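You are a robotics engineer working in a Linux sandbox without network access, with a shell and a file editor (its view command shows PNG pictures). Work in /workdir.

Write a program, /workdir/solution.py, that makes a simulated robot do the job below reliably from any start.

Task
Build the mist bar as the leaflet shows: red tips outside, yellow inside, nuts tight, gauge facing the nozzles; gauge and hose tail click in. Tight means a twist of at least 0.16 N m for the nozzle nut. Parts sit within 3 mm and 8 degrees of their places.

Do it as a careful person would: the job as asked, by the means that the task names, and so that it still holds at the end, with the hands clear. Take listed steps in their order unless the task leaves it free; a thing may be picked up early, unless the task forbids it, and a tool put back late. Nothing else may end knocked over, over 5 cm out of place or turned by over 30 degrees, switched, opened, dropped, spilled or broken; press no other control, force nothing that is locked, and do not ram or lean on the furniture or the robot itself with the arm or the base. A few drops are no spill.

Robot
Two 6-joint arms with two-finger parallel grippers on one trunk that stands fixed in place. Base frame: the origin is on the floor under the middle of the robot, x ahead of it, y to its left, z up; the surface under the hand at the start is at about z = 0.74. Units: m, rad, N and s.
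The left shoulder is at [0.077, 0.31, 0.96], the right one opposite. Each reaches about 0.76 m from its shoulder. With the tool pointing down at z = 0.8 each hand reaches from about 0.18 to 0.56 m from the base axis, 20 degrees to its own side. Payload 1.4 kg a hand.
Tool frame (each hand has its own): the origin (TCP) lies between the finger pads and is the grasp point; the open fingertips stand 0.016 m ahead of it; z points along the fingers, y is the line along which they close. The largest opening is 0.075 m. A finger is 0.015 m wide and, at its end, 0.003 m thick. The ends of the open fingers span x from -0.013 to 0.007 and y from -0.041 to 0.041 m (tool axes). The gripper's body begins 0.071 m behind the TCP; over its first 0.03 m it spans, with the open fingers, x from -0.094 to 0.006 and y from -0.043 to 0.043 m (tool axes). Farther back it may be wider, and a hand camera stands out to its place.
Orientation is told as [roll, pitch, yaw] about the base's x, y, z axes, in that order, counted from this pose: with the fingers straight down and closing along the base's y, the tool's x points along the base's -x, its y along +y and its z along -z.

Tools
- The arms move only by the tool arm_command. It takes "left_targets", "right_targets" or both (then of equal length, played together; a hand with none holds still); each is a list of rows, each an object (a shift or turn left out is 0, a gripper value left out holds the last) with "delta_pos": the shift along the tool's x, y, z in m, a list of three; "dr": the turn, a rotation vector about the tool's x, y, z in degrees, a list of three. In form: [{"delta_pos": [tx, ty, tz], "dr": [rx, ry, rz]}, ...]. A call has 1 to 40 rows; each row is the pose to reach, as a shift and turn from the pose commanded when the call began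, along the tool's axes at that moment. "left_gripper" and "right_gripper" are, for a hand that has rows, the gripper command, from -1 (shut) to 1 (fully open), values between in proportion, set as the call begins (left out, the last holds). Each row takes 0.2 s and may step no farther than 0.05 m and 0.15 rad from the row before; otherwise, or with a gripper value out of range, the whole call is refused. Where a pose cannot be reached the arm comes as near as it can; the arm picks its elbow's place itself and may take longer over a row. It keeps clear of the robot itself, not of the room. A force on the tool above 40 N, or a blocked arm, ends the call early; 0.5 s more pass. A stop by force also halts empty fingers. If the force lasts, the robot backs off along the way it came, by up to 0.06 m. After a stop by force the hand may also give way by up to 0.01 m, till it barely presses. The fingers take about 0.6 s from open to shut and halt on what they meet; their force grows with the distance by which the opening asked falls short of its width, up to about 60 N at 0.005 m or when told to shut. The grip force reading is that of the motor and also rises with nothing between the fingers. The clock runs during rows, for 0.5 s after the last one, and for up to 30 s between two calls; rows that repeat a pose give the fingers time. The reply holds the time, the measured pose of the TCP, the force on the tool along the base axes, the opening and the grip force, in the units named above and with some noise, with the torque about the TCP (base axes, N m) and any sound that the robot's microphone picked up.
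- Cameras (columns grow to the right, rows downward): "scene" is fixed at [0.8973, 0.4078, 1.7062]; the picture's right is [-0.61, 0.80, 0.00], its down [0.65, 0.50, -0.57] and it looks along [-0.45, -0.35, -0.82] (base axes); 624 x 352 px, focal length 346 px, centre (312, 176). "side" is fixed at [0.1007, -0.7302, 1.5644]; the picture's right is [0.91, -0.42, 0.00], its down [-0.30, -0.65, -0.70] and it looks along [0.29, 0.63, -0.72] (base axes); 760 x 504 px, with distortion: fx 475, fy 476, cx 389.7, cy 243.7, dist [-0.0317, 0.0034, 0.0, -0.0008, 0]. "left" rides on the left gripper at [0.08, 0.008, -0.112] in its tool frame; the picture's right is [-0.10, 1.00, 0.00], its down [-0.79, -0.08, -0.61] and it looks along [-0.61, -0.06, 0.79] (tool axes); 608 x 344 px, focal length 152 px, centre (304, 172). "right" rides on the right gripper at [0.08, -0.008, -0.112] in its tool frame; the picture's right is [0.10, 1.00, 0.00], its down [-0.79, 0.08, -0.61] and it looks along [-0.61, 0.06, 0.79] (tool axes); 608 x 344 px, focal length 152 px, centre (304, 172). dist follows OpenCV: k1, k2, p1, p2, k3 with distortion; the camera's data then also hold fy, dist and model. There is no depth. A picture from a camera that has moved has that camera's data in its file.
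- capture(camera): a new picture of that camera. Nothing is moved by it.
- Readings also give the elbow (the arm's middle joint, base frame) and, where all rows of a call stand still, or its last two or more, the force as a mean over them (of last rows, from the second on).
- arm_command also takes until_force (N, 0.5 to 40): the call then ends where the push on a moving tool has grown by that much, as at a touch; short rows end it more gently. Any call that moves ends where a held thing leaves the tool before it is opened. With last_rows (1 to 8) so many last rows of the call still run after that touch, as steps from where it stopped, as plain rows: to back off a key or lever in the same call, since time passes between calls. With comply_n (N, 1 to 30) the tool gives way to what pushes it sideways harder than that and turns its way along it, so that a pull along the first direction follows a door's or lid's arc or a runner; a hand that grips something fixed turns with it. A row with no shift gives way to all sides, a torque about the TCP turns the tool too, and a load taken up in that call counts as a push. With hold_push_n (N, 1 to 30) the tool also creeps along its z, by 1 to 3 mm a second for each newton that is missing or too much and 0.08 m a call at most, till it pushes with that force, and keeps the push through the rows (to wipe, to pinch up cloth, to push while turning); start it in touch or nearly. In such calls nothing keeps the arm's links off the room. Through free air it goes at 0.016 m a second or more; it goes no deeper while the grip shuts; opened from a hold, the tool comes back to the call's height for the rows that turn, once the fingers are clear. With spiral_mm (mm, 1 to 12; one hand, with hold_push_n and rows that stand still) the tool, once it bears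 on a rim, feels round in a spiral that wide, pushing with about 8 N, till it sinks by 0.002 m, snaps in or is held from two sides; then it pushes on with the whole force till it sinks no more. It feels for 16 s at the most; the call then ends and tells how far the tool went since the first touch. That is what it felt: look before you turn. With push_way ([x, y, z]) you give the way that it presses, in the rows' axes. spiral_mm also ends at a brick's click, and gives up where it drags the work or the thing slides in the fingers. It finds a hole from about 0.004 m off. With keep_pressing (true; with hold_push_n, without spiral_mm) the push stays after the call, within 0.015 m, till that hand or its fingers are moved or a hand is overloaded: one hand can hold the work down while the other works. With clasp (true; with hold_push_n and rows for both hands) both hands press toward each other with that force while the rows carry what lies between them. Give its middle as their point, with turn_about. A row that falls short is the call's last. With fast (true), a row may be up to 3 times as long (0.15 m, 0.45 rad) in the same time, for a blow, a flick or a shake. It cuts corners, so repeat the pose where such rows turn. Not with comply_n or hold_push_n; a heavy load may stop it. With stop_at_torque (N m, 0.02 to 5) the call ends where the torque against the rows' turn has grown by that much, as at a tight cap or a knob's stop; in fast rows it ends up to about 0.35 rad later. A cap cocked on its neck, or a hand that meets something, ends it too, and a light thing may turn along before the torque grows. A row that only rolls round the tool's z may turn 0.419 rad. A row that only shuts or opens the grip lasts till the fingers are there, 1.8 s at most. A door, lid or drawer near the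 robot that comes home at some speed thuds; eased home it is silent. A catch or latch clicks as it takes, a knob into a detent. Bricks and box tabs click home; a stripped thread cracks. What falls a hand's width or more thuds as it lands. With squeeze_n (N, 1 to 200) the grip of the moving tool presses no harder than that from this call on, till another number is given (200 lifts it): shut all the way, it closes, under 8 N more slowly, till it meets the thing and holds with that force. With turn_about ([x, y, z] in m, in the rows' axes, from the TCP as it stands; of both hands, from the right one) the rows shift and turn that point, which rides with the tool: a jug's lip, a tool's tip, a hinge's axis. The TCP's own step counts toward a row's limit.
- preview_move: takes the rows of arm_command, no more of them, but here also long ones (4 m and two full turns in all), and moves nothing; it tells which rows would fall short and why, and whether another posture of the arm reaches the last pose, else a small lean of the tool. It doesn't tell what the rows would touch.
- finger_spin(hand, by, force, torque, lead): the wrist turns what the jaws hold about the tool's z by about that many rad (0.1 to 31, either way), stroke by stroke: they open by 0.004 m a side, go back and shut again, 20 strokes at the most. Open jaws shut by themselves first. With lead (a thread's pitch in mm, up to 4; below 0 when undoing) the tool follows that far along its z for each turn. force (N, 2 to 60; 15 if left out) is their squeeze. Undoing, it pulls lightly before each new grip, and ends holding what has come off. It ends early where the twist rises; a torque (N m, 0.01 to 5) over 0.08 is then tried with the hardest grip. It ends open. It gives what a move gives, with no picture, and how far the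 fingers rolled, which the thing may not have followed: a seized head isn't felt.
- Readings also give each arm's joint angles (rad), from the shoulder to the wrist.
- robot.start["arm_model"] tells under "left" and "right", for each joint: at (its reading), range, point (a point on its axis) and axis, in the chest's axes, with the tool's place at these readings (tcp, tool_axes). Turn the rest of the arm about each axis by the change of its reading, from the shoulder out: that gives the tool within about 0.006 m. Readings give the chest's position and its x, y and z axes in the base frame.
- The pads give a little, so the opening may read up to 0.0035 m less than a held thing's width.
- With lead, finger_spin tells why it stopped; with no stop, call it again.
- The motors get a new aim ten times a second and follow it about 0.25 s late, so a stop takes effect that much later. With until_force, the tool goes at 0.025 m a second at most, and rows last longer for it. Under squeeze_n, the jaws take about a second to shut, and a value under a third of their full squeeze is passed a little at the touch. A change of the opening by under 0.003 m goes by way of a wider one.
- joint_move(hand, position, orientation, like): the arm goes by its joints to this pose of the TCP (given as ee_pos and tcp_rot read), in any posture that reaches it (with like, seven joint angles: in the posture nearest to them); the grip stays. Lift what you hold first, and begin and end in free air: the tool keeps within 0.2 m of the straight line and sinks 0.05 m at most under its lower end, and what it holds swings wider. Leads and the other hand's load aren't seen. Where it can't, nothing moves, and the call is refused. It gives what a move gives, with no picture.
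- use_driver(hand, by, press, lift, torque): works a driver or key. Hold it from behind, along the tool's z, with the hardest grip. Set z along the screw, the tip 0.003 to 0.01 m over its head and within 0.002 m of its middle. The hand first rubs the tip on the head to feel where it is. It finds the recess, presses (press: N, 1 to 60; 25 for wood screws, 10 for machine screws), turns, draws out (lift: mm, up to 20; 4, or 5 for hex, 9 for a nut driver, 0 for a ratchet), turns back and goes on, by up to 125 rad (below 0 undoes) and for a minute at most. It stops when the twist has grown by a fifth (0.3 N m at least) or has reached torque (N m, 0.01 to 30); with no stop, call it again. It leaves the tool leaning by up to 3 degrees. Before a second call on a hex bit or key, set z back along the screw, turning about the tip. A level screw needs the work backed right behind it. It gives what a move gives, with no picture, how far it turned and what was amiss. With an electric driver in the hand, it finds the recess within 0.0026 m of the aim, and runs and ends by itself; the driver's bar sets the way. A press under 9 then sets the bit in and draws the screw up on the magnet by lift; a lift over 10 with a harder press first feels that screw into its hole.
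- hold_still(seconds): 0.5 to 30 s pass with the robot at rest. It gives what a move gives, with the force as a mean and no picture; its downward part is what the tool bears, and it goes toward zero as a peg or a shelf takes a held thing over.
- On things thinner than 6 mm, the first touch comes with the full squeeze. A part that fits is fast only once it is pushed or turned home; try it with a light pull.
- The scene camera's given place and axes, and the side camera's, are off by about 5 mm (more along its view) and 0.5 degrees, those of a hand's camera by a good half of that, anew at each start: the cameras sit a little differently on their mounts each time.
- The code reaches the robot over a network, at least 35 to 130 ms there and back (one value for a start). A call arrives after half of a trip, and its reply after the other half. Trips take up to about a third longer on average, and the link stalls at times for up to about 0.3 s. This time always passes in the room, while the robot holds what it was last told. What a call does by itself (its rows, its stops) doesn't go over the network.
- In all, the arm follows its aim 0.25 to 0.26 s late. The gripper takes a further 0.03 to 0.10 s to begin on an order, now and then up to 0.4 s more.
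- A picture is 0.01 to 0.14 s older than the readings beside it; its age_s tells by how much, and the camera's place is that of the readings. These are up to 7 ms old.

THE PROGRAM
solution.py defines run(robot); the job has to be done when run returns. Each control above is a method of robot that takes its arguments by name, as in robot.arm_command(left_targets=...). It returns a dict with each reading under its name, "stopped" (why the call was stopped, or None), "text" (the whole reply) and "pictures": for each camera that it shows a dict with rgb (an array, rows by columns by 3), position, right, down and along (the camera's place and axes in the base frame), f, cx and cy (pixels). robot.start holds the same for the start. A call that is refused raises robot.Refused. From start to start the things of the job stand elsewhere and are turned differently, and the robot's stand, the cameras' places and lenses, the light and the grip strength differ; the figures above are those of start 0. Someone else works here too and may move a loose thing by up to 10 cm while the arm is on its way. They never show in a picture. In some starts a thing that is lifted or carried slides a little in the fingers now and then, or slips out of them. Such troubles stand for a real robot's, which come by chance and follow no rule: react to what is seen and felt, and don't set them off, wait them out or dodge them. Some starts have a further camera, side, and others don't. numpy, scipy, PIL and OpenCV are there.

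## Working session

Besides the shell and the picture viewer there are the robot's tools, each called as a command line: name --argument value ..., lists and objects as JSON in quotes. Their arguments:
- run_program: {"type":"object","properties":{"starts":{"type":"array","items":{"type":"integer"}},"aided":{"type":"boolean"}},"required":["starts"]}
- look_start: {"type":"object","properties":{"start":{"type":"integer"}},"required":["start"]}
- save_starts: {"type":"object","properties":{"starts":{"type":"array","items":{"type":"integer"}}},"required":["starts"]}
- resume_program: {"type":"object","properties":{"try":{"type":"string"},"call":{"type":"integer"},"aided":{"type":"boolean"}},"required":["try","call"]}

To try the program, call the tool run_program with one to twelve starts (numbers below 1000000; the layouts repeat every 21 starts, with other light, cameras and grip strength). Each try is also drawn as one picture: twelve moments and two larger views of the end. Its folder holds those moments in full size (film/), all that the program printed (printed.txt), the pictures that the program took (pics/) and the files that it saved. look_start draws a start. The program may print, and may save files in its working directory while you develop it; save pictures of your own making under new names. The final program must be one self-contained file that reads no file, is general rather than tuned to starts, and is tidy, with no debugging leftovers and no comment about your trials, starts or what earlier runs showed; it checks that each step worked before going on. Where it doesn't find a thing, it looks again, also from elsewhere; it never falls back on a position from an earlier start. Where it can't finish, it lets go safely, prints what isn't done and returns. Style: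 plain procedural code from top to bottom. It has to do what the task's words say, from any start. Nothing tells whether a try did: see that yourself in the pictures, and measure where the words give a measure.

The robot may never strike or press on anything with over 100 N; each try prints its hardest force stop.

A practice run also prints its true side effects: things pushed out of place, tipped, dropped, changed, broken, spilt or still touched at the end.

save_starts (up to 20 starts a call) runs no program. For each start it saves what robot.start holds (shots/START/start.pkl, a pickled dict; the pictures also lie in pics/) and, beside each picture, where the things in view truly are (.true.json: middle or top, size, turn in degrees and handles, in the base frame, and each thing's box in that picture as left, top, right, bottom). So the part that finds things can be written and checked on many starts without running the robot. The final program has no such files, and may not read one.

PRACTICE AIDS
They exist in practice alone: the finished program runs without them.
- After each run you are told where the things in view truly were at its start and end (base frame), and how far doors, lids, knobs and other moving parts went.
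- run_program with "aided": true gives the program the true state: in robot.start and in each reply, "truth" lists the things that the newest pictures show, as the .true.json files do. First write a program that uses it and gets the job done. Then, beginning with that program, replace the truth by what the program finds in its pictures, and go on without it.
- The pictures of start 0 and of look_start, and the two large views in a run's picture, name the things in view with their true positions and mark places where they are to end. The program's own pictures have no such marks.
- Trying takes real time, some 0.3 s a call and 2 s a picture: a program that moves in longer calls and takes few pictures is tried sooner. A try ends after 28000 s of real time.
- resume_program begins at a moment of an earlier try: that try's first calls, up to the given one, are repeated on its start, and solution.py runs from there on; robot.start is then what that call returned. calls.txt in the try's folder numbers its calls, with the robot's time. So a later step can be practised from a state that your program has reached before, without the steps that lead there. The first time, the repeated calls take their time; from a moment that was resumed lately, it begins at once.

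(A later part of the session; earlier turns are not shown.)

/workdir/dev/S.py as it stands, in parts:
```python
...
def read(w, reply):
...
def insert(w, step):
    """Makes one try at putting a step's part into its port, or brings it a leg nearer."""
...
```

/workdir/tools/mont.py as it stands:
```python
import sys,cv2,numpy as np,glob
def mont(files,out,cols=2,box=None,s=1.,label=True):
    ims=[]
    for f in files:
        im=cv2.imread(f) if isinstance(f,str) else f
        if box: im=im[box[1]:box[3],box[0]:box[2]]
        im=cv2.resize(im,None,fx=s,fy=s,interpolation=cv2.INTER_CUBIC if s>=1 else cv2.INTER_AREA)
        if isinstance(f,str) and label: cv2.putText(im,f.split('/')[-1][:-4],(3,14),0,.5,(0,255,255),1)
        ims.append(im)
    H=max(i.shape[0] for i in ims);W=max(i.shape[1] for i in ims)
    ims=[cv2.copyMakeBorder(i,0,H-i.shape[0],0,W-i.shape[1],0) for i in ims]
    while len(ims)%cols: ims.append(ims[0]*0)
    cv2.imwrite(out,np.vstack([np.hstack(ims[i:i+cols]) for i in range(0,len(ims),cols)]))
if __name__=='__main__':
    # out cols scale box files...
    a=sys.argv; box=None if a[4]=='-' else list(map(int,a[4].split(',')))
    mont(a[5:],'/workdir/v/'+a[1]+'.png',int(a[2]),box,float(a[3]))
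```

resume_program --try "019_start20" --call 351 --aided true

```text
start 20: the program ran to its end; ended at 725 s after 11 calls; force stops 0; side effects: mistbar tip3 on the floor; picture: runs/020_start20/film.png
truly, at the start (base frame, m): mist bar manifold middle [0.517, 0.138, 0.775], turned 87.0 degrees; nozzle strainer middle [0.497, 0.3, 0.755], turned -130.0 degrees; red spray tip middle [0.392, 0.406, 0.749], turned 173.0 degrees; nozzle strainer middle [0.399, 0.179, 0.755], turned 142.0 degrees; yellow spray tip middle [0.796, 0.43, 0.749], turned 124.0 degrees; nozzle strainer middle [0.414, 0.23, 0.755], turned 84.0 degrees; yellow spray tip middle [0.644, 0.316, 0.757], turned 37.0 degrees; nozzle strainer middle [0.406, 0.27, 0.755], turned -32.0 degrees; red spray tip middle [0.549, 0.62, 0.749], turned 61.0 degrees; nozzle nut middle [0.542, -0.253, 0.759], turned -103.0 degrees; nozzle nut middle [0.388, 0.118, 0.751], turned -154.0 degrees; nozzle nut middle [0.522, -0.151, 0.759], turned 118.0 degrees; nozzle nut middle [0.43, -0.115, 0.759], turned 65.0 degrees; pressure gauge middle [0.473, 0.621, 0.779], turned -170.0 degrees; hose tail middle [0.611, -0.224, 0.776], turned -5.0 degrees; white fittings board middle [0.549, -0.171, 0.749], turned -96.0 degrees
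truly, at the end (base frame, m): mist bar manifold middle [0.517, 0.138, 0.775], turned 87.0 degrees; nozzle strainer middle [0.543, 0.225, 0.804], turned -140.0 degrees; red spray tip middle [0.533, 0.05, 0.824], turned 147.0 degrees; nozzle strainer middle [0.533, 0.05, 0.804], turned 124.0 degrees; yellow spray tip middle [0.796, 0.43, 0.749], turned 124.0 degrees; nozzle strainer middle [0.536, 0.109, 0.804], turned 62.0 degrees; yellow spray tip middle [0.644, 0.316, 0.757], turned 37.0 degrees; nozzle strainer middle [0.539, 0.166, 0.804], turned -43.0 degrees; red spray tip middle [0.963, 1.408, 0.008], turned 129.0 degrees; nozzle nut middle [0.542, -0.253, 0.759], turned -103.0 degrees; nozzle nut middle [0.388, 0.118, 0.751], turned -154.0 degrees; nozzle nut middle [0.522, -0.151, 0.759], turned 118.0 degrees; nozzle nut middle [0.43, -0.115, 0.759], turned 65.0 degrees; pressure gauge middle [0.473, 0.621, 0.779], turned -170.0 degrees; hose tail middle [0.611, -0.224, 0.776], turned -5.0 degrees; white parts board middle [0.557, 0.435, 0.75], turned -90.0 degrees
a0 [([0.533, 0.05, 0.824], 0), ([0.559, 0.705, 0.749], 1)]
6 0.0109 4.2 [0.545, 0.6987, 0.7623] None
a1 [([0.533, 0.05, 0.824], 0), ([0.559, 0.705, 0.749], 1)]
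6 0.0109 4.5 [0.545, 0.6987, 0.7623] None
a2 [([0.533, 0.05, 0.824], 0), ([0.559, 0.705, 0.749], 1)]
15 0.0 13.2 [0.545, 0.6988, 0.7624] stopped in row 2 (left hand): the held thing left the tool; the commanded pose is now the measured one
a3 [([0.533, 0.05, 0.824], 0), ([1.087, 1.135, 0.028], 24)]
30 0.0 13.6 [0.545, 0.6988, 0.7624] None
a4 [([0.533, 0.05, 0.824], 0), ([1.02, 1.439, 0.008], 103)]
50 0.0 13.8 [0.545, 0.6988, 0.7624] None
a5 [([0.533, 0.05, 0.824], 0), ([0.962, 1.409, 0.008], 103)]
```

```bash
cd /workdir; rm -f v/a.png; python tools/mont.py a 3 6 274,130,334,190 runs/020_start20/a{0,2,3}.png
```

```text
(no output)
```

View /workdir/v/a.png

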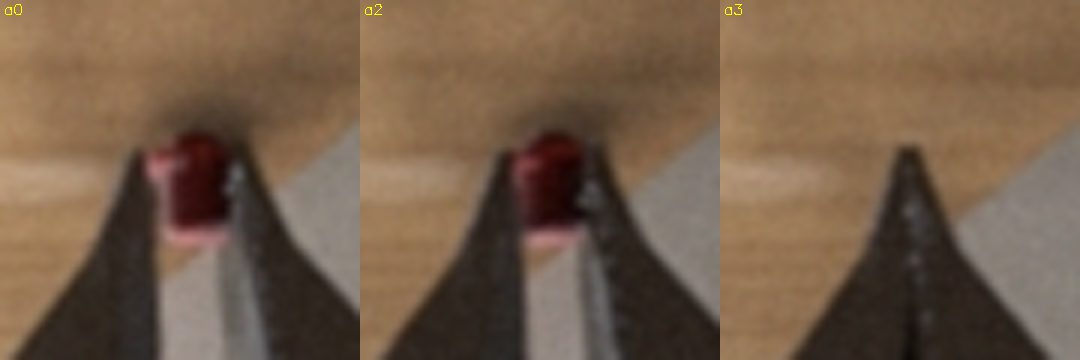

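```bash
cd /workdir; cat > tools/takes.py <<'E'
import sys,re,glob
pat=sys.argv[1]
for r in sys.argv[2:]:
  for f in sorted(glob.glob('runs/%s*/out.txt'%r)):
    L=open(f).read().splitlines(); route=None
    for i,l in enumerate(L):
        if ' route ' in l: route=l
        if ' gap ' in l and route and re.search(pat,route):
            c=lambda s: re.sub(r' +',' ',s).replace('[ ','[').replace(' ]',']')
            held=next((x for x in L[i:i+5] if ' held ' in x),'')
            ref=[re.findall(r'\[.*?\]',x)[0] for x in L[i-9:i] if 'refine' in x][-1:]
            tk=[x for x in L[i-9:i] if ' take ' in x][-1:]
            m=re.search(r'tilt (-?\d+).*slant (\S+)',route)
            print(f.split('/')[1].replace('_start','/'),l.split()[0],'t',m[1] if m else '?','s',m[2] if m else '',re.findall(r'tilt (\d+)',tk[0]) if tk else '',c(' '.join(ref)),c(l.split('gap')[1]),'|',c(' '.join(re.findall(r'held \S+|\[.*?\]',held)[:2])))
E
python tools/takes.py "tip" 018 019
```

```text
018/15 688 t 25 s 0.0 ['0'] [-0.2 1.3 -0.1]  0.0106 34.9 [0.1 0. 16.2] | held 0.45 [-0.5 -0. -0.1 1.3]
018/15 690 t 25 s 0.0 ['0'] [-0.2 1.3 -0.1]  0.0103 51.1 [0.3 0. 16.4] | held 0.45 [-0.5 -0. -0.1 1.3]
018/15 753 t 25 s 0.0 ['0'] [-1.3 1.3 0.2]  0.0114 4.3 [-0.5 -0.4 15.9] | held 0.49 [-1.3 0. 0. -2.1]
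018/15 755 t 25 s 0.0 ['0'] [-1.3 1.3 0.2]  0.0105 49.4 [-0.4 -0.4 15.6] | held 0.49 [-1.3 0. 0. -2.1]
018/15 815 t 25 s 0.0 ['0'] [0.2 1.4 0.3]  0.0108 18.8 [-0.2 -0. 16.5] | held 0.52 [-0.4 0.2 0. -0.]
018/15 816 t 25 s 0.0 ['0'] [0.2 1.4 0.3]  0.0103 45.4 [0.1 0. 16.6] | held 0.52 [-0.4 0.2 0. -0.]
018/15 870 t 35 s 0.0 ['0'] [0. 2.3 0.3]  0.0111 11.9 [0.1 0. 15.6] | held 0.55 [-0.6 0.1 0. 0.3]
018/15 871 t 35 s 0.0 ['0'] [0. 2.3 0.3]  0.0105 51.1 [0.2 0. 15.7] | held 0.55 [-0.6 0.1 0. 0.3]
018/16 567 t 35 s 0.0 ['0'] [-1.7 1.7 -0.2]  0.0112 6.4 [0.2 0.1 16.7] | held 0.46 [0.1 0.2 0. -1.5]
018/16 569 t 35 s 0.0 ['0'] [-1.7 1.7 -0.2]  0.0106 45.7 [0.2 0.2 17.8] | held 0.46 [0.1 0.2 0. -1.5]
018/16 627 t 30 s 0.0 ['0'] [0.2 0.7 0.]  0.0108 33.4 [0. -0. 16.6] | held 0.53 [0.2 0.1 -0. 0.3]
018/16 629 t 30 s 0.0 ['0'] [0.2 0.7 0.]  0.0104 50.3 [-0. 0. 16.5] | held 0.53 [0.2 0.1 -0. 0.3]
018/16 682 t 56 s 0.65 ['0'] [0.7 0.6 -0.1]  0.0264 0.0 [1.4 -1.8 23.1] | 
018/16 682 t 56 s 0.65 ['0'] [0.7 0.6 -0.1]  0.0264 0.0 [1.4 -1.8 23.1] | 
018/16 735 t 100 s -0.9 ['65'] [0.9 -0.9 0.7]  0.0264 0.1 [2.8 3.8 20.] | 
018/16 735 t 100 s -0.9 ['65'] [0.9 -0.9 0.7]  0.0264 0.1 [2.8 3.8 20.] | 
018/16 768 t 25 s 0.0 ['0'] [-1.6 1.1 0.3]  0.0108 16.5 [0.2 0.4 16.1] | held 0.54 [0.9 -0.1 0. -1.8]
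018/16 770 t 25 s 0.0 ['0'] [-1.6 1.1 0.3]  0.0104 43.8 [0.2 0.3 16.1] | held 0.54 [0.9 -0.1 0. -1.8]
018/5 489 t 20 s 0.0 ['0'] [-1. 1.3 -0.1]  0.011 17.2 [0.1 0. 15.8] | held 0.51 [-0.5 -0. 0. -0.5]
018/5 491 t 20 s 0.0 ['0'] [-1. 1.3 -0.1]  0.0106 55.1 [0.2 0.2 16.] | held 0.51 [-0.5 -0. 0. -0.5]
018/5 543 t 30 s 0.0 ['0'] [-0.2 0.6 0.2]  0.011 19.1 [-0.1 -0. 16.3] | held 0.45 [-0.1 0.1 0. -1.4]
018/5 545 t 30 s 0.0 ['0'] [-0.2 0.6 0.2]  0.0106 48.5 [-0.1 -0. 16.5] | held 0.45 [-0.1 0.1 0. -1.4]
018/5 611 t 25 s 0.0 ['0'] [-0.7 2. 0.2]  0.0125 0.2 [-1.1 -0.4 15.3] | held 0.39 [-0.6 -0.1 0. -0.7]
018/5 612 t 25 s 0.0 ['0'] [-0.7 2. 0.2]  0.0106 51.6 [-1.1 -0.4 15.3] | held 0.39 [-0.6 -0.1 0. -0.7]
018/5 681 t 25 s 0.0 ['0'] [-0.3 -0. -0.2]  0.0114 5.2 [-0.1 -0. 16.7] | held 0.40 [-0.7 -0. 0. -0.6]
018/5 683 t 25 s 0.0 ['0'] [-0.3 -0. -0.2]  0.0106 55.0 [0.4 0.2 16.9] | held 0.40 [-0.7 -0. 0. -0.6]
018/8 870 t 44 s 0.0 ['0'] [0.2 0.8 0.4]  0.0105 34.6 [-0.2 -0. 15.7] | held 0.36 [-3.3 -0. 0.1 -2.5]
018/8 872 t 44 s 0.0 ['0'] [0.2 0.8 0.4]  0.0105 50.4 [1.3 0. 18.9] | held 0.36 [-3.3 -0. 0.1 -2.5]
018/8 1065 t 56 s -0.2 ['0'] [0.2 0.1 0.1]  0.0105 17.6 [-2.1 -0.3 17.7] | held 0.39 [0.3 0.6 0.2 -1.1]
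018/8 1066 t 56 s -0.2 ['0'] [0.2 0.1 0.1]  0.0099 43.3 [0.4 0.1 22.6] | held 0.39 [0.3 0.6 0.2 -1.1]
018/8 1285 t 80 s 0.0 ['103'] [0.1 -0.2 -0.1]  0.0275 2.5 [14.2 20.2 14.1] | 
018/8 1285 t 80 s 0.0 ['103'] [0.1 -0.2 -0.1]  0.0275 2.5 [14.2 20.2 14.1] | 
018/8 1356 t 100 s 0.0 ['103'] [0.2 -0.3 0.4]  0.0112 6.0 [-0. 0.9 16.] | 
018/8 1358 t 100 s 0.0 ['103'] [0.2 -0.3 0.4]  0.0105 45.0 [-0. 1.4 16.8] | held 0.61 [-0.2 -0.1 0.1 -0.5]
018/9 506 t 35 s 0.0 ['0'] [0.3 0.1 0.2]  0.0114 5.0 [-0.1 -0.1 15.9] | held 0.50 [-0.3 -0. 0.1 0.]
018/9 508 t 35 s 0.0 ['0'] [0.3 0.1 0.2]  0.0105 47.3 [-0.7 -0.6 15.4] | held 0.50 [-0.3 -0. 0.1 0.]
018/9 568 t 25 s 0.0 ['0'] [0.5 1.6 0.2]  0.0108 20.6 [0.7 -0.2 16.7] | held 0.47 [-0.6 0.2 0. -0.9]
018/9 570 t 25 s 0.0 ['0'] [0.5 1.6 0.2]  0.0105 42.1 [0.7 -0.3 16.8] | held 0.47 [-0.6 0.2 0. -0.9]
018/9 637 t 15 s 0.0 ['0'] [-0.7 2.6 0.2]  0.0111 25.5 [-0.8 -0.1 15.1] | held 0.61 [-0.1 -0.2 0.1 -0.8]
018/9 639 t 15 s 0.0 ['0'] [-0.7 2.6 0.2]  0.0105 41.9 [-0.9 -0.2 15.] | held 0.61 [-0.1 -0.2 0.1 -0.8]
018/9 683 t 20 s 0.0 ['0'] [-1. 1.7 0.3]  0.0114 4.1 [-0. -0. 16.3] | held 0.48 [0.1 -0.2 -0. 1.5]
018/9 685 t 20 s 0.0 ['0'] [-1. 1.7 0.3]  0.0102 46.9 [0.8 0.5 19.] | held 0.48 [0.1 -0.2 -0. 1.5]
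019/12 421 t 35 s 0.0 ['0'] [0.4 0.2 -0.2]  0.0104 55.2 [-0.1 0.2 16.]  | held 0.51 [-2.6 -0.1 0.1 1.1]
019/12 557 t 25 s 0.0 ['0'] [-0.2 -0.2 -0.]  0.0105 51.3 [-0.8 0.6 15.5]  | held 0.61 [-1. -0.1 0. 0.9]
019/12 600 t 52 s 0.0 ['0'] [-0.1 1.7 -0.2]  0.0105 51.3 [0.1 0. 16.2]  | held 0.66 [-1.2 0.1 0. 1.1]
019/12 656 t 35 s 0.0 ['0'] [0. -0.1 0.1]  0.0105 48.5 [-0.1 0.1 15.9]  | held 0.50 [-0.5 0.1 -0. 0.7]
019/12 799 t 44 s 0.0 ['0'] [0.3 0.3 -0.3]  0.0104 52.5 [-0.5 -0. 15.5]  | held 0.35 [-1.8 0.1 0.1 -0.2]
019/16 498 t 35 s 0.0 ['0'] [-2. 2. 0.2]  0.0106 33.9 [0.7 0.6 17.7]  | held 0.40 [0.2 0.1 0. -1.8]
019/16 559 t 35 s 0.0 ['0'] [-0. 0.3 -0.2]  0.0106 44.4 [-1.4 0.5 15.3]  | held 0.44 [0. -0. 0. -0.4]
019/16 613 t 60 s 0.65 ['0'] [1.3 1.1 -0.4]  0.0108 18.0 [-0.5 0.5 20.]  | held 0.33 [-4.3 -0. 0. 3.]
019/16 651 t 46 s 0.0 ['0'] [-0.1 1.3 -0.1]  0.0104 49.8 [0.4 0.2 16.5]  | held 0.42 [0.2 -0.1 0.1 1.4]
019/16 719 t 42 s 0.0 ['0'] [0.4 3.1 0.1]  0.0104 48.1 [0. 0. 15.9]  | held 0.44 [0.3 -0.1 -0. -2.2]
019/20 450 t 25 s 0.0 ['0'] [-0.2 0.1 -0.1]  0.0106 47.3 [0.3 -0. 16.7]  | held 0.47 [-0.7 0.1 0. -0.1]
019/20 720 t 40 s 0.0 ['0'] [-0.3 -0.7 -1.5]  0.0 41.2 [-0.4 -0.2 15.6]  | 
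019/29 483 t 48 s 0.0 ['0'] [0.2 0.9 -0.1]  0.0162 6.5 [-1. -0.6 12.7]  | 
019/29 512 t 52 s 0.0 ['0'] [0.1 -0.2 0.1]  0.0162 5.6 [-2.9 -0.2 13.]  | 
019/29 536 t 52 s 0.0 ['0'] [0.5 1.4 0.3]  0.0105 44.3 [-0.2 0. 17.1]  | held 0.40 [-1.5 0.1 0.1 1.9]
019/29 686 t 58 s -0.35 ['0'] [-0.3 2.4 -0.4]  0.0003 0.1 [-2.2 -0.5 16.2]  | 
019/29 746 t 100 s -0.5 ['42'] [-0.7 1.7 0.]  0.0109 22.0 [1.7 3.5 18.9]  | held 0.49 [0.5 0.8 0.2 -2.1]
019/29 795 t -55 s 0.0 ['103'] [-0.8 0.5 0.3]  0.0103 44.6 [-2.3 6.5 14.6]  | held 0.55 [-0.2 -0.1 -0.1 -3.2]
019/29 994 t -55 s 0.0 ['103'] [0.1 0.5 -0.1]  0.0106 44.8 [0. 3.3 15.3]  | held 0.46 [-1.2 0.2 0.1 2.2]
019/37 519 t 35 s 0.0 ['0'] [-2. 2. 0.1]  0.0105 44.5 [1. 0.9 18.1]  | held 0.55 [-0.9 -0.1 0. -1.3]
019/37 573 t 35 s 0.0 ['0'] [0.5 1.1 0.3]  0.0105 44.6 [-0.3 0.1 16.1]  | held 0.49 [-0.3 -0.1 -0. 0.]
019/37 625 t 58 s 0.65 ['0'] [0.5 0.4 0.2]  0.0111 18.1 [0.7 -0.8 20.9]  | held 0.44 [-1.7 -0.2 -0.1 1.6]
019/37 665 t 46 s 0.0 ['0'] [-0.1 0.6 -0.4]  0.0108 46.1 [0.7 0.3 16.1]  | held 0.47 [-0.6 0.1 0.1 2.9]
019/37 722 t 44 s 0.0 ['0'] [0. -0.2 -0.]  0.0105 44.5 [2.2 0. 19.7]  | held 0.54 [-3.1 0. 0.1 -0.2]
019/41 394 t 25 s 0.0 ['0'] [0.2 -0. 0.4]  0.0104 47.3 [0.4 0.2 16.7]  | held 0.49 [-0.2 -0.2 -0.1 0.4]
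019/41 539 t 42 s 0.0 ['0'] [-0.1 0.2 -0.2]  0.0105 50.9 [0.7 0.4 16.6]  | held 0.37 [-1.3 0.1 0.1 1.1]
019/41 581 t 30 s 0.0 ['0'] [0.1 2.3 -0.]  0.0106 50.8 [-0.2 -0. 15.]  | held 0.40 [-1.3 -0.1 0.1 -2.6]
019/41 627 t 64 s 0.9 ['0'] [0.5 1. -0.]  0.002 7.8 [-1.8 -5.5 18.7]  | 
019/41 812 t 15 s 0.9 ['42'] [-0.8 -1. -0.4]  0.0 41.6 [4.9 1.5 22.]  | 
019/62 517 t 25 s 0.0 ['0'] [-0.3 1.1 0.2]  0.0104 52.4 [1.1 0.4 16.8]  | held 0.56 [-0.3 -0.1 -0. 2.3]
019/62 565 t 30 s 0.0 ['0'] [-0. 0.5 -0.2]  0.0104 47.9 [0.4 0.1 16.5]  | held 0.41 [-0.7 0.2 0. 0.6]
019/62 609 t 30 s 0.0 ['0'] [0.1 0.1 0.1]  0.0104 51.5 [1. 0. 17.3]  | held 0.48 [0.1 -0.1 0. 1.2]
019/62 656 t 64 s 0.9 ['0'] [0.2 0.2 0.2]  0.0 0.1 [0.8 -4.7 24.8]  | 
019/8 618 t 48 s 0.0 ['0'] [0.2 0.4 -0.1]  0.0105 46.7 [0.6 -0.1 15.7]  | held 0.40 [-0.4 0. 0. 2.]
019/8 664 t 56 s -0.35 ['0'] [0.2 -0. 0.3]  0.0109 13.6 [-0. -0. 18.7]  | held 0.42 [-1.9 0.1 0.2 4.9]
019/8 701 t 42 s 0.0 ['0'] [0.1 0.1 0.4]  0.0105 49.6 [-0.8 0.1 14.9]  | held 0.35 [0.2 0. 0. 0.4]
019/8 749 t 25 s 0.0 ['0'] [-0.1 -0.1 0.2]  0.0105 43.5 [-0.9 1.1 14.5]  | held 0.49 [-0.9 0. 0. 0.1]
019/8 896 t 56 s 0.0 ['0'] [0.2 0.3 0.4]  0.0163 5.5 [-0.6 -0. 12.7]  | 
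019/8 926 t 54 s 0.35 ['0'] [0. 0.2 0.4]  0.0007 0.0 [-1.8 1.6 15.1]  | 
```

```bash
cd /workdir; cat tools/calls.py; python tools/calls.py 018_start8 862 874; python tools/calls.py 018_start8 1056 1068;  python tools/calls.py 018_start9 678 687
```

```text
from lib import *
D=load(sys.argv[1]);t0,t1=map(float,sys.argv[2:4])
for c in D['calls']:
    if t0<=c['clock']<=t1: print('%.1f'%c['clock'],c['hand'][0],c['q'].round(3),((c['aim']-c['q'])*1e3).round(0),c['F'],(apply(forward(c['hand'],c['q']),[0,0,PINCH])*1e3).round(1),c['gap'])
863.0 l [0.103 1.383 0.558 0.45  0.017 0.084] [-1.  3. -6.  5. -7.  1.] [6.8, 0.3, -2.1] [725.3 369.3 762.8] 0.0269
864.2 l [0.101 1.388 0.55  0.455 0.016 0.083] [  0.   7.   5. -16.  -1.   1.] [-3.5, -0.8, -0.4] [725.3 368.5 762.1] 0.0269
865.3 l [0.101 1.386 0.553 0.454 0.01  0.084] [ -1.  12.  -4. -10.  -9.  -1.] [-0.5, -1.2, 0.1] [725.2 369.3 762.4] 0.0269
866.5 l [0.101 1.386 0.552 0.453 0.012 0.084] [ -1.  12.  -2. -12.  -4.  -0.] [-0.7, 1.1, 1.3] [725.3 369.1 762.4] 0.0269
867.7 l [0.103 1.386 0.559 0.446 0.012 0.084] [-3. 13. -9.  6. -2.  0.] [3.2, 0.4, -0.5] [725.3 370.  761.4] 0.0269
869.6 l [0.099 1.384 0.552 0.449 0.01  0.083] [ 3.  1.  4. -5.  0.  1.] [6.5, 0.7, -0.1] [726.9 367.9 764.6] 0.0105
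871.5 l [0.099 1.391 0.528 0.468 0.011 0.083] [ -2.  -8.  23. -21.  -3.  -1.] [-5.1, -0.8, 0.4] [727.3 368.1 766.7] 0.0105
873.1 l [0.099 1.373 0.48  0.54  0.012 0.084] [ -2. -21.  -8.   7.  -4.  -2.] [3.7, 0.5, -1.9] [726.5 367.8 787.3] 0.0105
1056.7 l [-0.118  1.52   0.411  0.25  -0.159 -0.261] [  1.  12. -19.   3.  -3.  -0.] [-3.2, 0.3, 1.1] [772.3 232.7 764.4] 0.0272
1058.0 l [-0.114  1.523  0.404  0.258 -0.157 -0.26 ] [ -4.  -7.  10. -10. -13.  -1.] [-5.7, 0.3, 0.8] [772.1 235.  764. ] 0.0272
1059.1 l [-0.116  1.525  0.393  0.261 -0.148 -0.26 ] [  1.  -5.  14. -19.   4.  -1.] [-5.4, 1.0, 0.9] [773.3 232.3 767.1] 0.0272
1060.5 l [-0.115  1.516  0.406  0.254 -0.15  -0.259] [ -2.  14. -11.   5.  -6.  -1.] [2.4, 0.2, -1.1] [773.6 233.3 768.5] 0.0272
1061.7 l [-0.115  1.514  0.42   0.246 -0.151 -0.26 ] [ -0.  13. -11.   5.   1.   1.] [1.9, -0.6, 0.7] [772.7 233.3 766. ] 0.0272
1062.8 l [-0.115  1.516  0.421  0.243 -0.151 -0.261] [-0.  6.  2.  1. -0. -0.] [-1.5, -0.1, 1.6] [772.7 233.1 764.7] 0.0272
1064.7 l [-0.115  1.528  0.383  0.258 -0.151 -0.261] [ -1. -16.  40. -19.  -1.  -0.] [-0.2, 0.6, -0.7] [775.3 232.7 769.8] 0.0105
1066.5 l [-0.115  1.548  0.302  0.303 -0.15  -0.261] [ -1. -25.  84. -48.  -1.  -1.] [-2.6, -0.1, 0.8] [779.1 232.1 782.2] 0.0099
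678.2 r [ 0.39   1.118  0.885  0.787 -0.026 -0.153] [ -9.  14.   8. -12.  -9.  -8.] [-1.9, 0.1, 1.1] [570.1 -92.5 776.3] 0.0267
681.1 r [ 0.396  1.177  0.841  0.799 -0.012 -0.153] [  1.  19. -10.  -0.   6.   6.] [-2.4, -0.9, 0.7] [568.8 -92.  757.5] 0.0267
683.2 r [ 0.395  1.176  0.832  0.804 -0.013 -0.153] [-1.  6.  0. -2. -2. -1.] [2.2, 1.3, 1.7] [570.6 -91.6 760.5] 0.0114
685.0 r [ 0.395  1.177  0.828  0.806 -0.014 -0.153] [-2.  2. -1.  0. -2. -1.] [-2.1, -1.0, -0.7] [571.  -91.7 760.5] 0.0102
686.6 r [ 0.394  1.161  0.782  0.884 -0.013 -0.153] [ -2. -19. -12.   7.  -3.  -2.] [-5.0, -1.8, -0.6] [568.2 -93.3 779.3] 0.0102
```

```bash
cd /workdir; W=130 tools/g 019_start16 1250 3000 "STEP|route|gap|GONE|LOST|NOT |!|SLID|set down|BLOCK|MOVED|TIGHT|REFUSED|take|locate" | sed -n '1,36p'; echo; grep -B3 -A12 "locate nut.* \(1[5-9]\|2[0-9]\) err" runs/019_start37/out.txt | grep -E "route|locate|take|gap" | cut -c1-130
```

```text
1400 STEP 11 nut call 714
1400 route nut right tilt 64 cost 22.1 24.4 slant 0.9 
1424 locate nut 0.97 0.37 0.64 89 err [-41.7 0.2 -36.4] tilt 0 yaw 32.0
1430 locate nut 0.88 0.31 0.64 39 err [-36.9 1.9 -37.] tilt 0 yaw 32.0
1434 locate nut 0.91 0.32 0.63 91 err [-41.1 2.4 -37.6] tilt 0 yaw 32.0
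1434 NOT TAKEN True
1434 STEP 11 nut call 722
1453 locate nut 0.82 0.31 0.58 59 err [-36.8 3.4 -48.7] tilt 0 yaw 32.0
1461 locate nut 0.78 0.33 0.49 85 err [-41.4 -3.4 -37.1] tilt 0 yaw 32.0
1466 locate nut 0.82 0.31 0.59 40 err [-38.2 -0.4 -34.4] tilt 0 yaw 32.0
1470 locate nut 0.93 0.32 0.65 86 err [-41.4 2.5 -36.6] tilt 0 yaw 32.0
1470 NOT TAKEN True
1470 STEP 11 nut call 734
1482 locate nut 1.17 0.44 0.80 42 err [-39.4 0.2 -34.8] tilt 0 yaw 32.0
1482 route nut right tilt 35 cost 13.9 14.3 slant -0.5 
1500 take 0 [1.3 2. -32.2] err [-39.9 4.9 -36.9] tilt 0 yaw 32.0
1510 take 1 [2.6 0.4 -5.] err [-38.4 5.4 -36.7] tilt 0 yaw 32.0
1518 take 2 [2.3 1.3 -5.] err [-38. 5.4 -36.6] tilt 0 yaw 32.0
1526 take 3 [1.5 1.2 -5.] err [-37.7 5.7 -36.5] tilt 0 yaw 32.0
1538 NOT TAKEN False
1538 STEP 11 nut call 792
1538 route nut right tilt 72 cost 14.6 17.7 slant 0.9 
1568 locate nut 0.96 0.39 0.65 38 err [-29.1 -2.9 -33.9] tilt 0 yaw 32.0
1574 locate nut 0.75 0.21 0.57 95 err [-32. -2.5 -40.3] tilt 0 yaw 32.0
1578 locate nut 0.81 0.21 0.64 88 err [-31.9 0.6 -40.3] tilt 0 yaw 32.0
1585 locate nut 0.83 0.20 0.67 87 err [-31.6 -3.2 -43.4] tilt 0 yaw 32.0
1585 NOT TAKEN True
1585 STEP 11 nut call 802
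1598 locate nut 1.06 0.33 0.77 92 err [-28. 2.3 -42.2] tilt 0 yaw 32.0
1606 locate nut 0.92 0.32 0.64 89 err [-28. -1.8 -43.9] tilt 0 yaw 32.0
1610 locate nut 0.90 0.24 0.70 91 err [-31.9 1. -41.5] tilt 0 yaw 32.0
1617 locate nut 0.81 0.20 0.65 89 err [-34.5 1. -40.5] tilt 0 yaw 32.0
1617 NOT TAKEN True
1617 STEP 11 nut call 812
1637 locate nut 0.93 0.34 0.66 57 err [-34.7 4.7 -35.2] tilt 0 yaw 32.0
1641 locate nut 0.83 0.27 0.59 92 err [-31.2 3.4 -41.3] tilt 0 yaw 32.0

1474    route nut right tilt 25 cost 1.1 1.3 slant 0.0 
1501    locate nut 1.39 0.61 0.85 22 err [-0.7 -0.6  0.8] tilt 20 yaw -176.0
1501    route nut right tilt 25 cost 0.4 0.6 slant 0.0 
1508    take 0 [  0.3  -0.7 -29. ] err [-1.7 -0.6  0.9] tilt 20 yaw -176.0
1511    take 1 [ 2.4  0.4 -2.2] err [-1.5 -0.3  1. ] tilt 20 yaw -176.0
1518    gap 0.027 49.1 [-0.  -0.  14.6] 
```

```bash
cd /workdir; W=400 tools/g 019_start16 0 3000 "parts"; n=$(awk '$2<=1482' runs/019_start16/calls.txt | grep -c capture); echo $n; rm -f v/a.png; python - <<E
import sys; sys.path.insert(0,'tools')
from mont import *
mont([np.ascontiguousarray(cv2.imread('runs/019_start16/views/%d.png'%i)[...,::-1]) for i in ($n-2,$n-1)],'v/a.png',2,(120,0,490,220),1.6)
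E
```

```text
 70 parts 14 h1.4@0.336,-0.323/1 n1.7@0.535,-0.314/1 n1.7@0.486,-0.304/1 s1.6@0.346,-0.119/0 y1.6@0.334,0.198/0 n1.6@0.410,-0.549/0 n1.5@0.414,-0.245/23 s1.5@0.692,0.221/0 s1.5@0.742,0.179/0 s1.5@0.609,0.245/0 r1.4@0.396,0.171/0 r1.4@0.531,0.112/0 y1.3@0.755,0.125/0 g1.1@0.596,0.065/0
 181 parts 14 h1.4@0.334,-0.321/1 s1.6@0.609,0.246/0 n1.6@0.536,-0.314/0 s1.6@0.346,-0.119/1 y1.6@0.334,0.198/0 n1.5@0.486,-0.304/0 n1.5@0.410,-0.550/0 s1.5@0.692,0.221/0 s1.4@0.743,0.180/0 n1.4@0.509,-0.130/26 g1.4@0.591,0.062/1 r1.4@0.397,0.170/0 r1.3@0.530,0.112/1 y1.3@0.755,0.126/0
188
```

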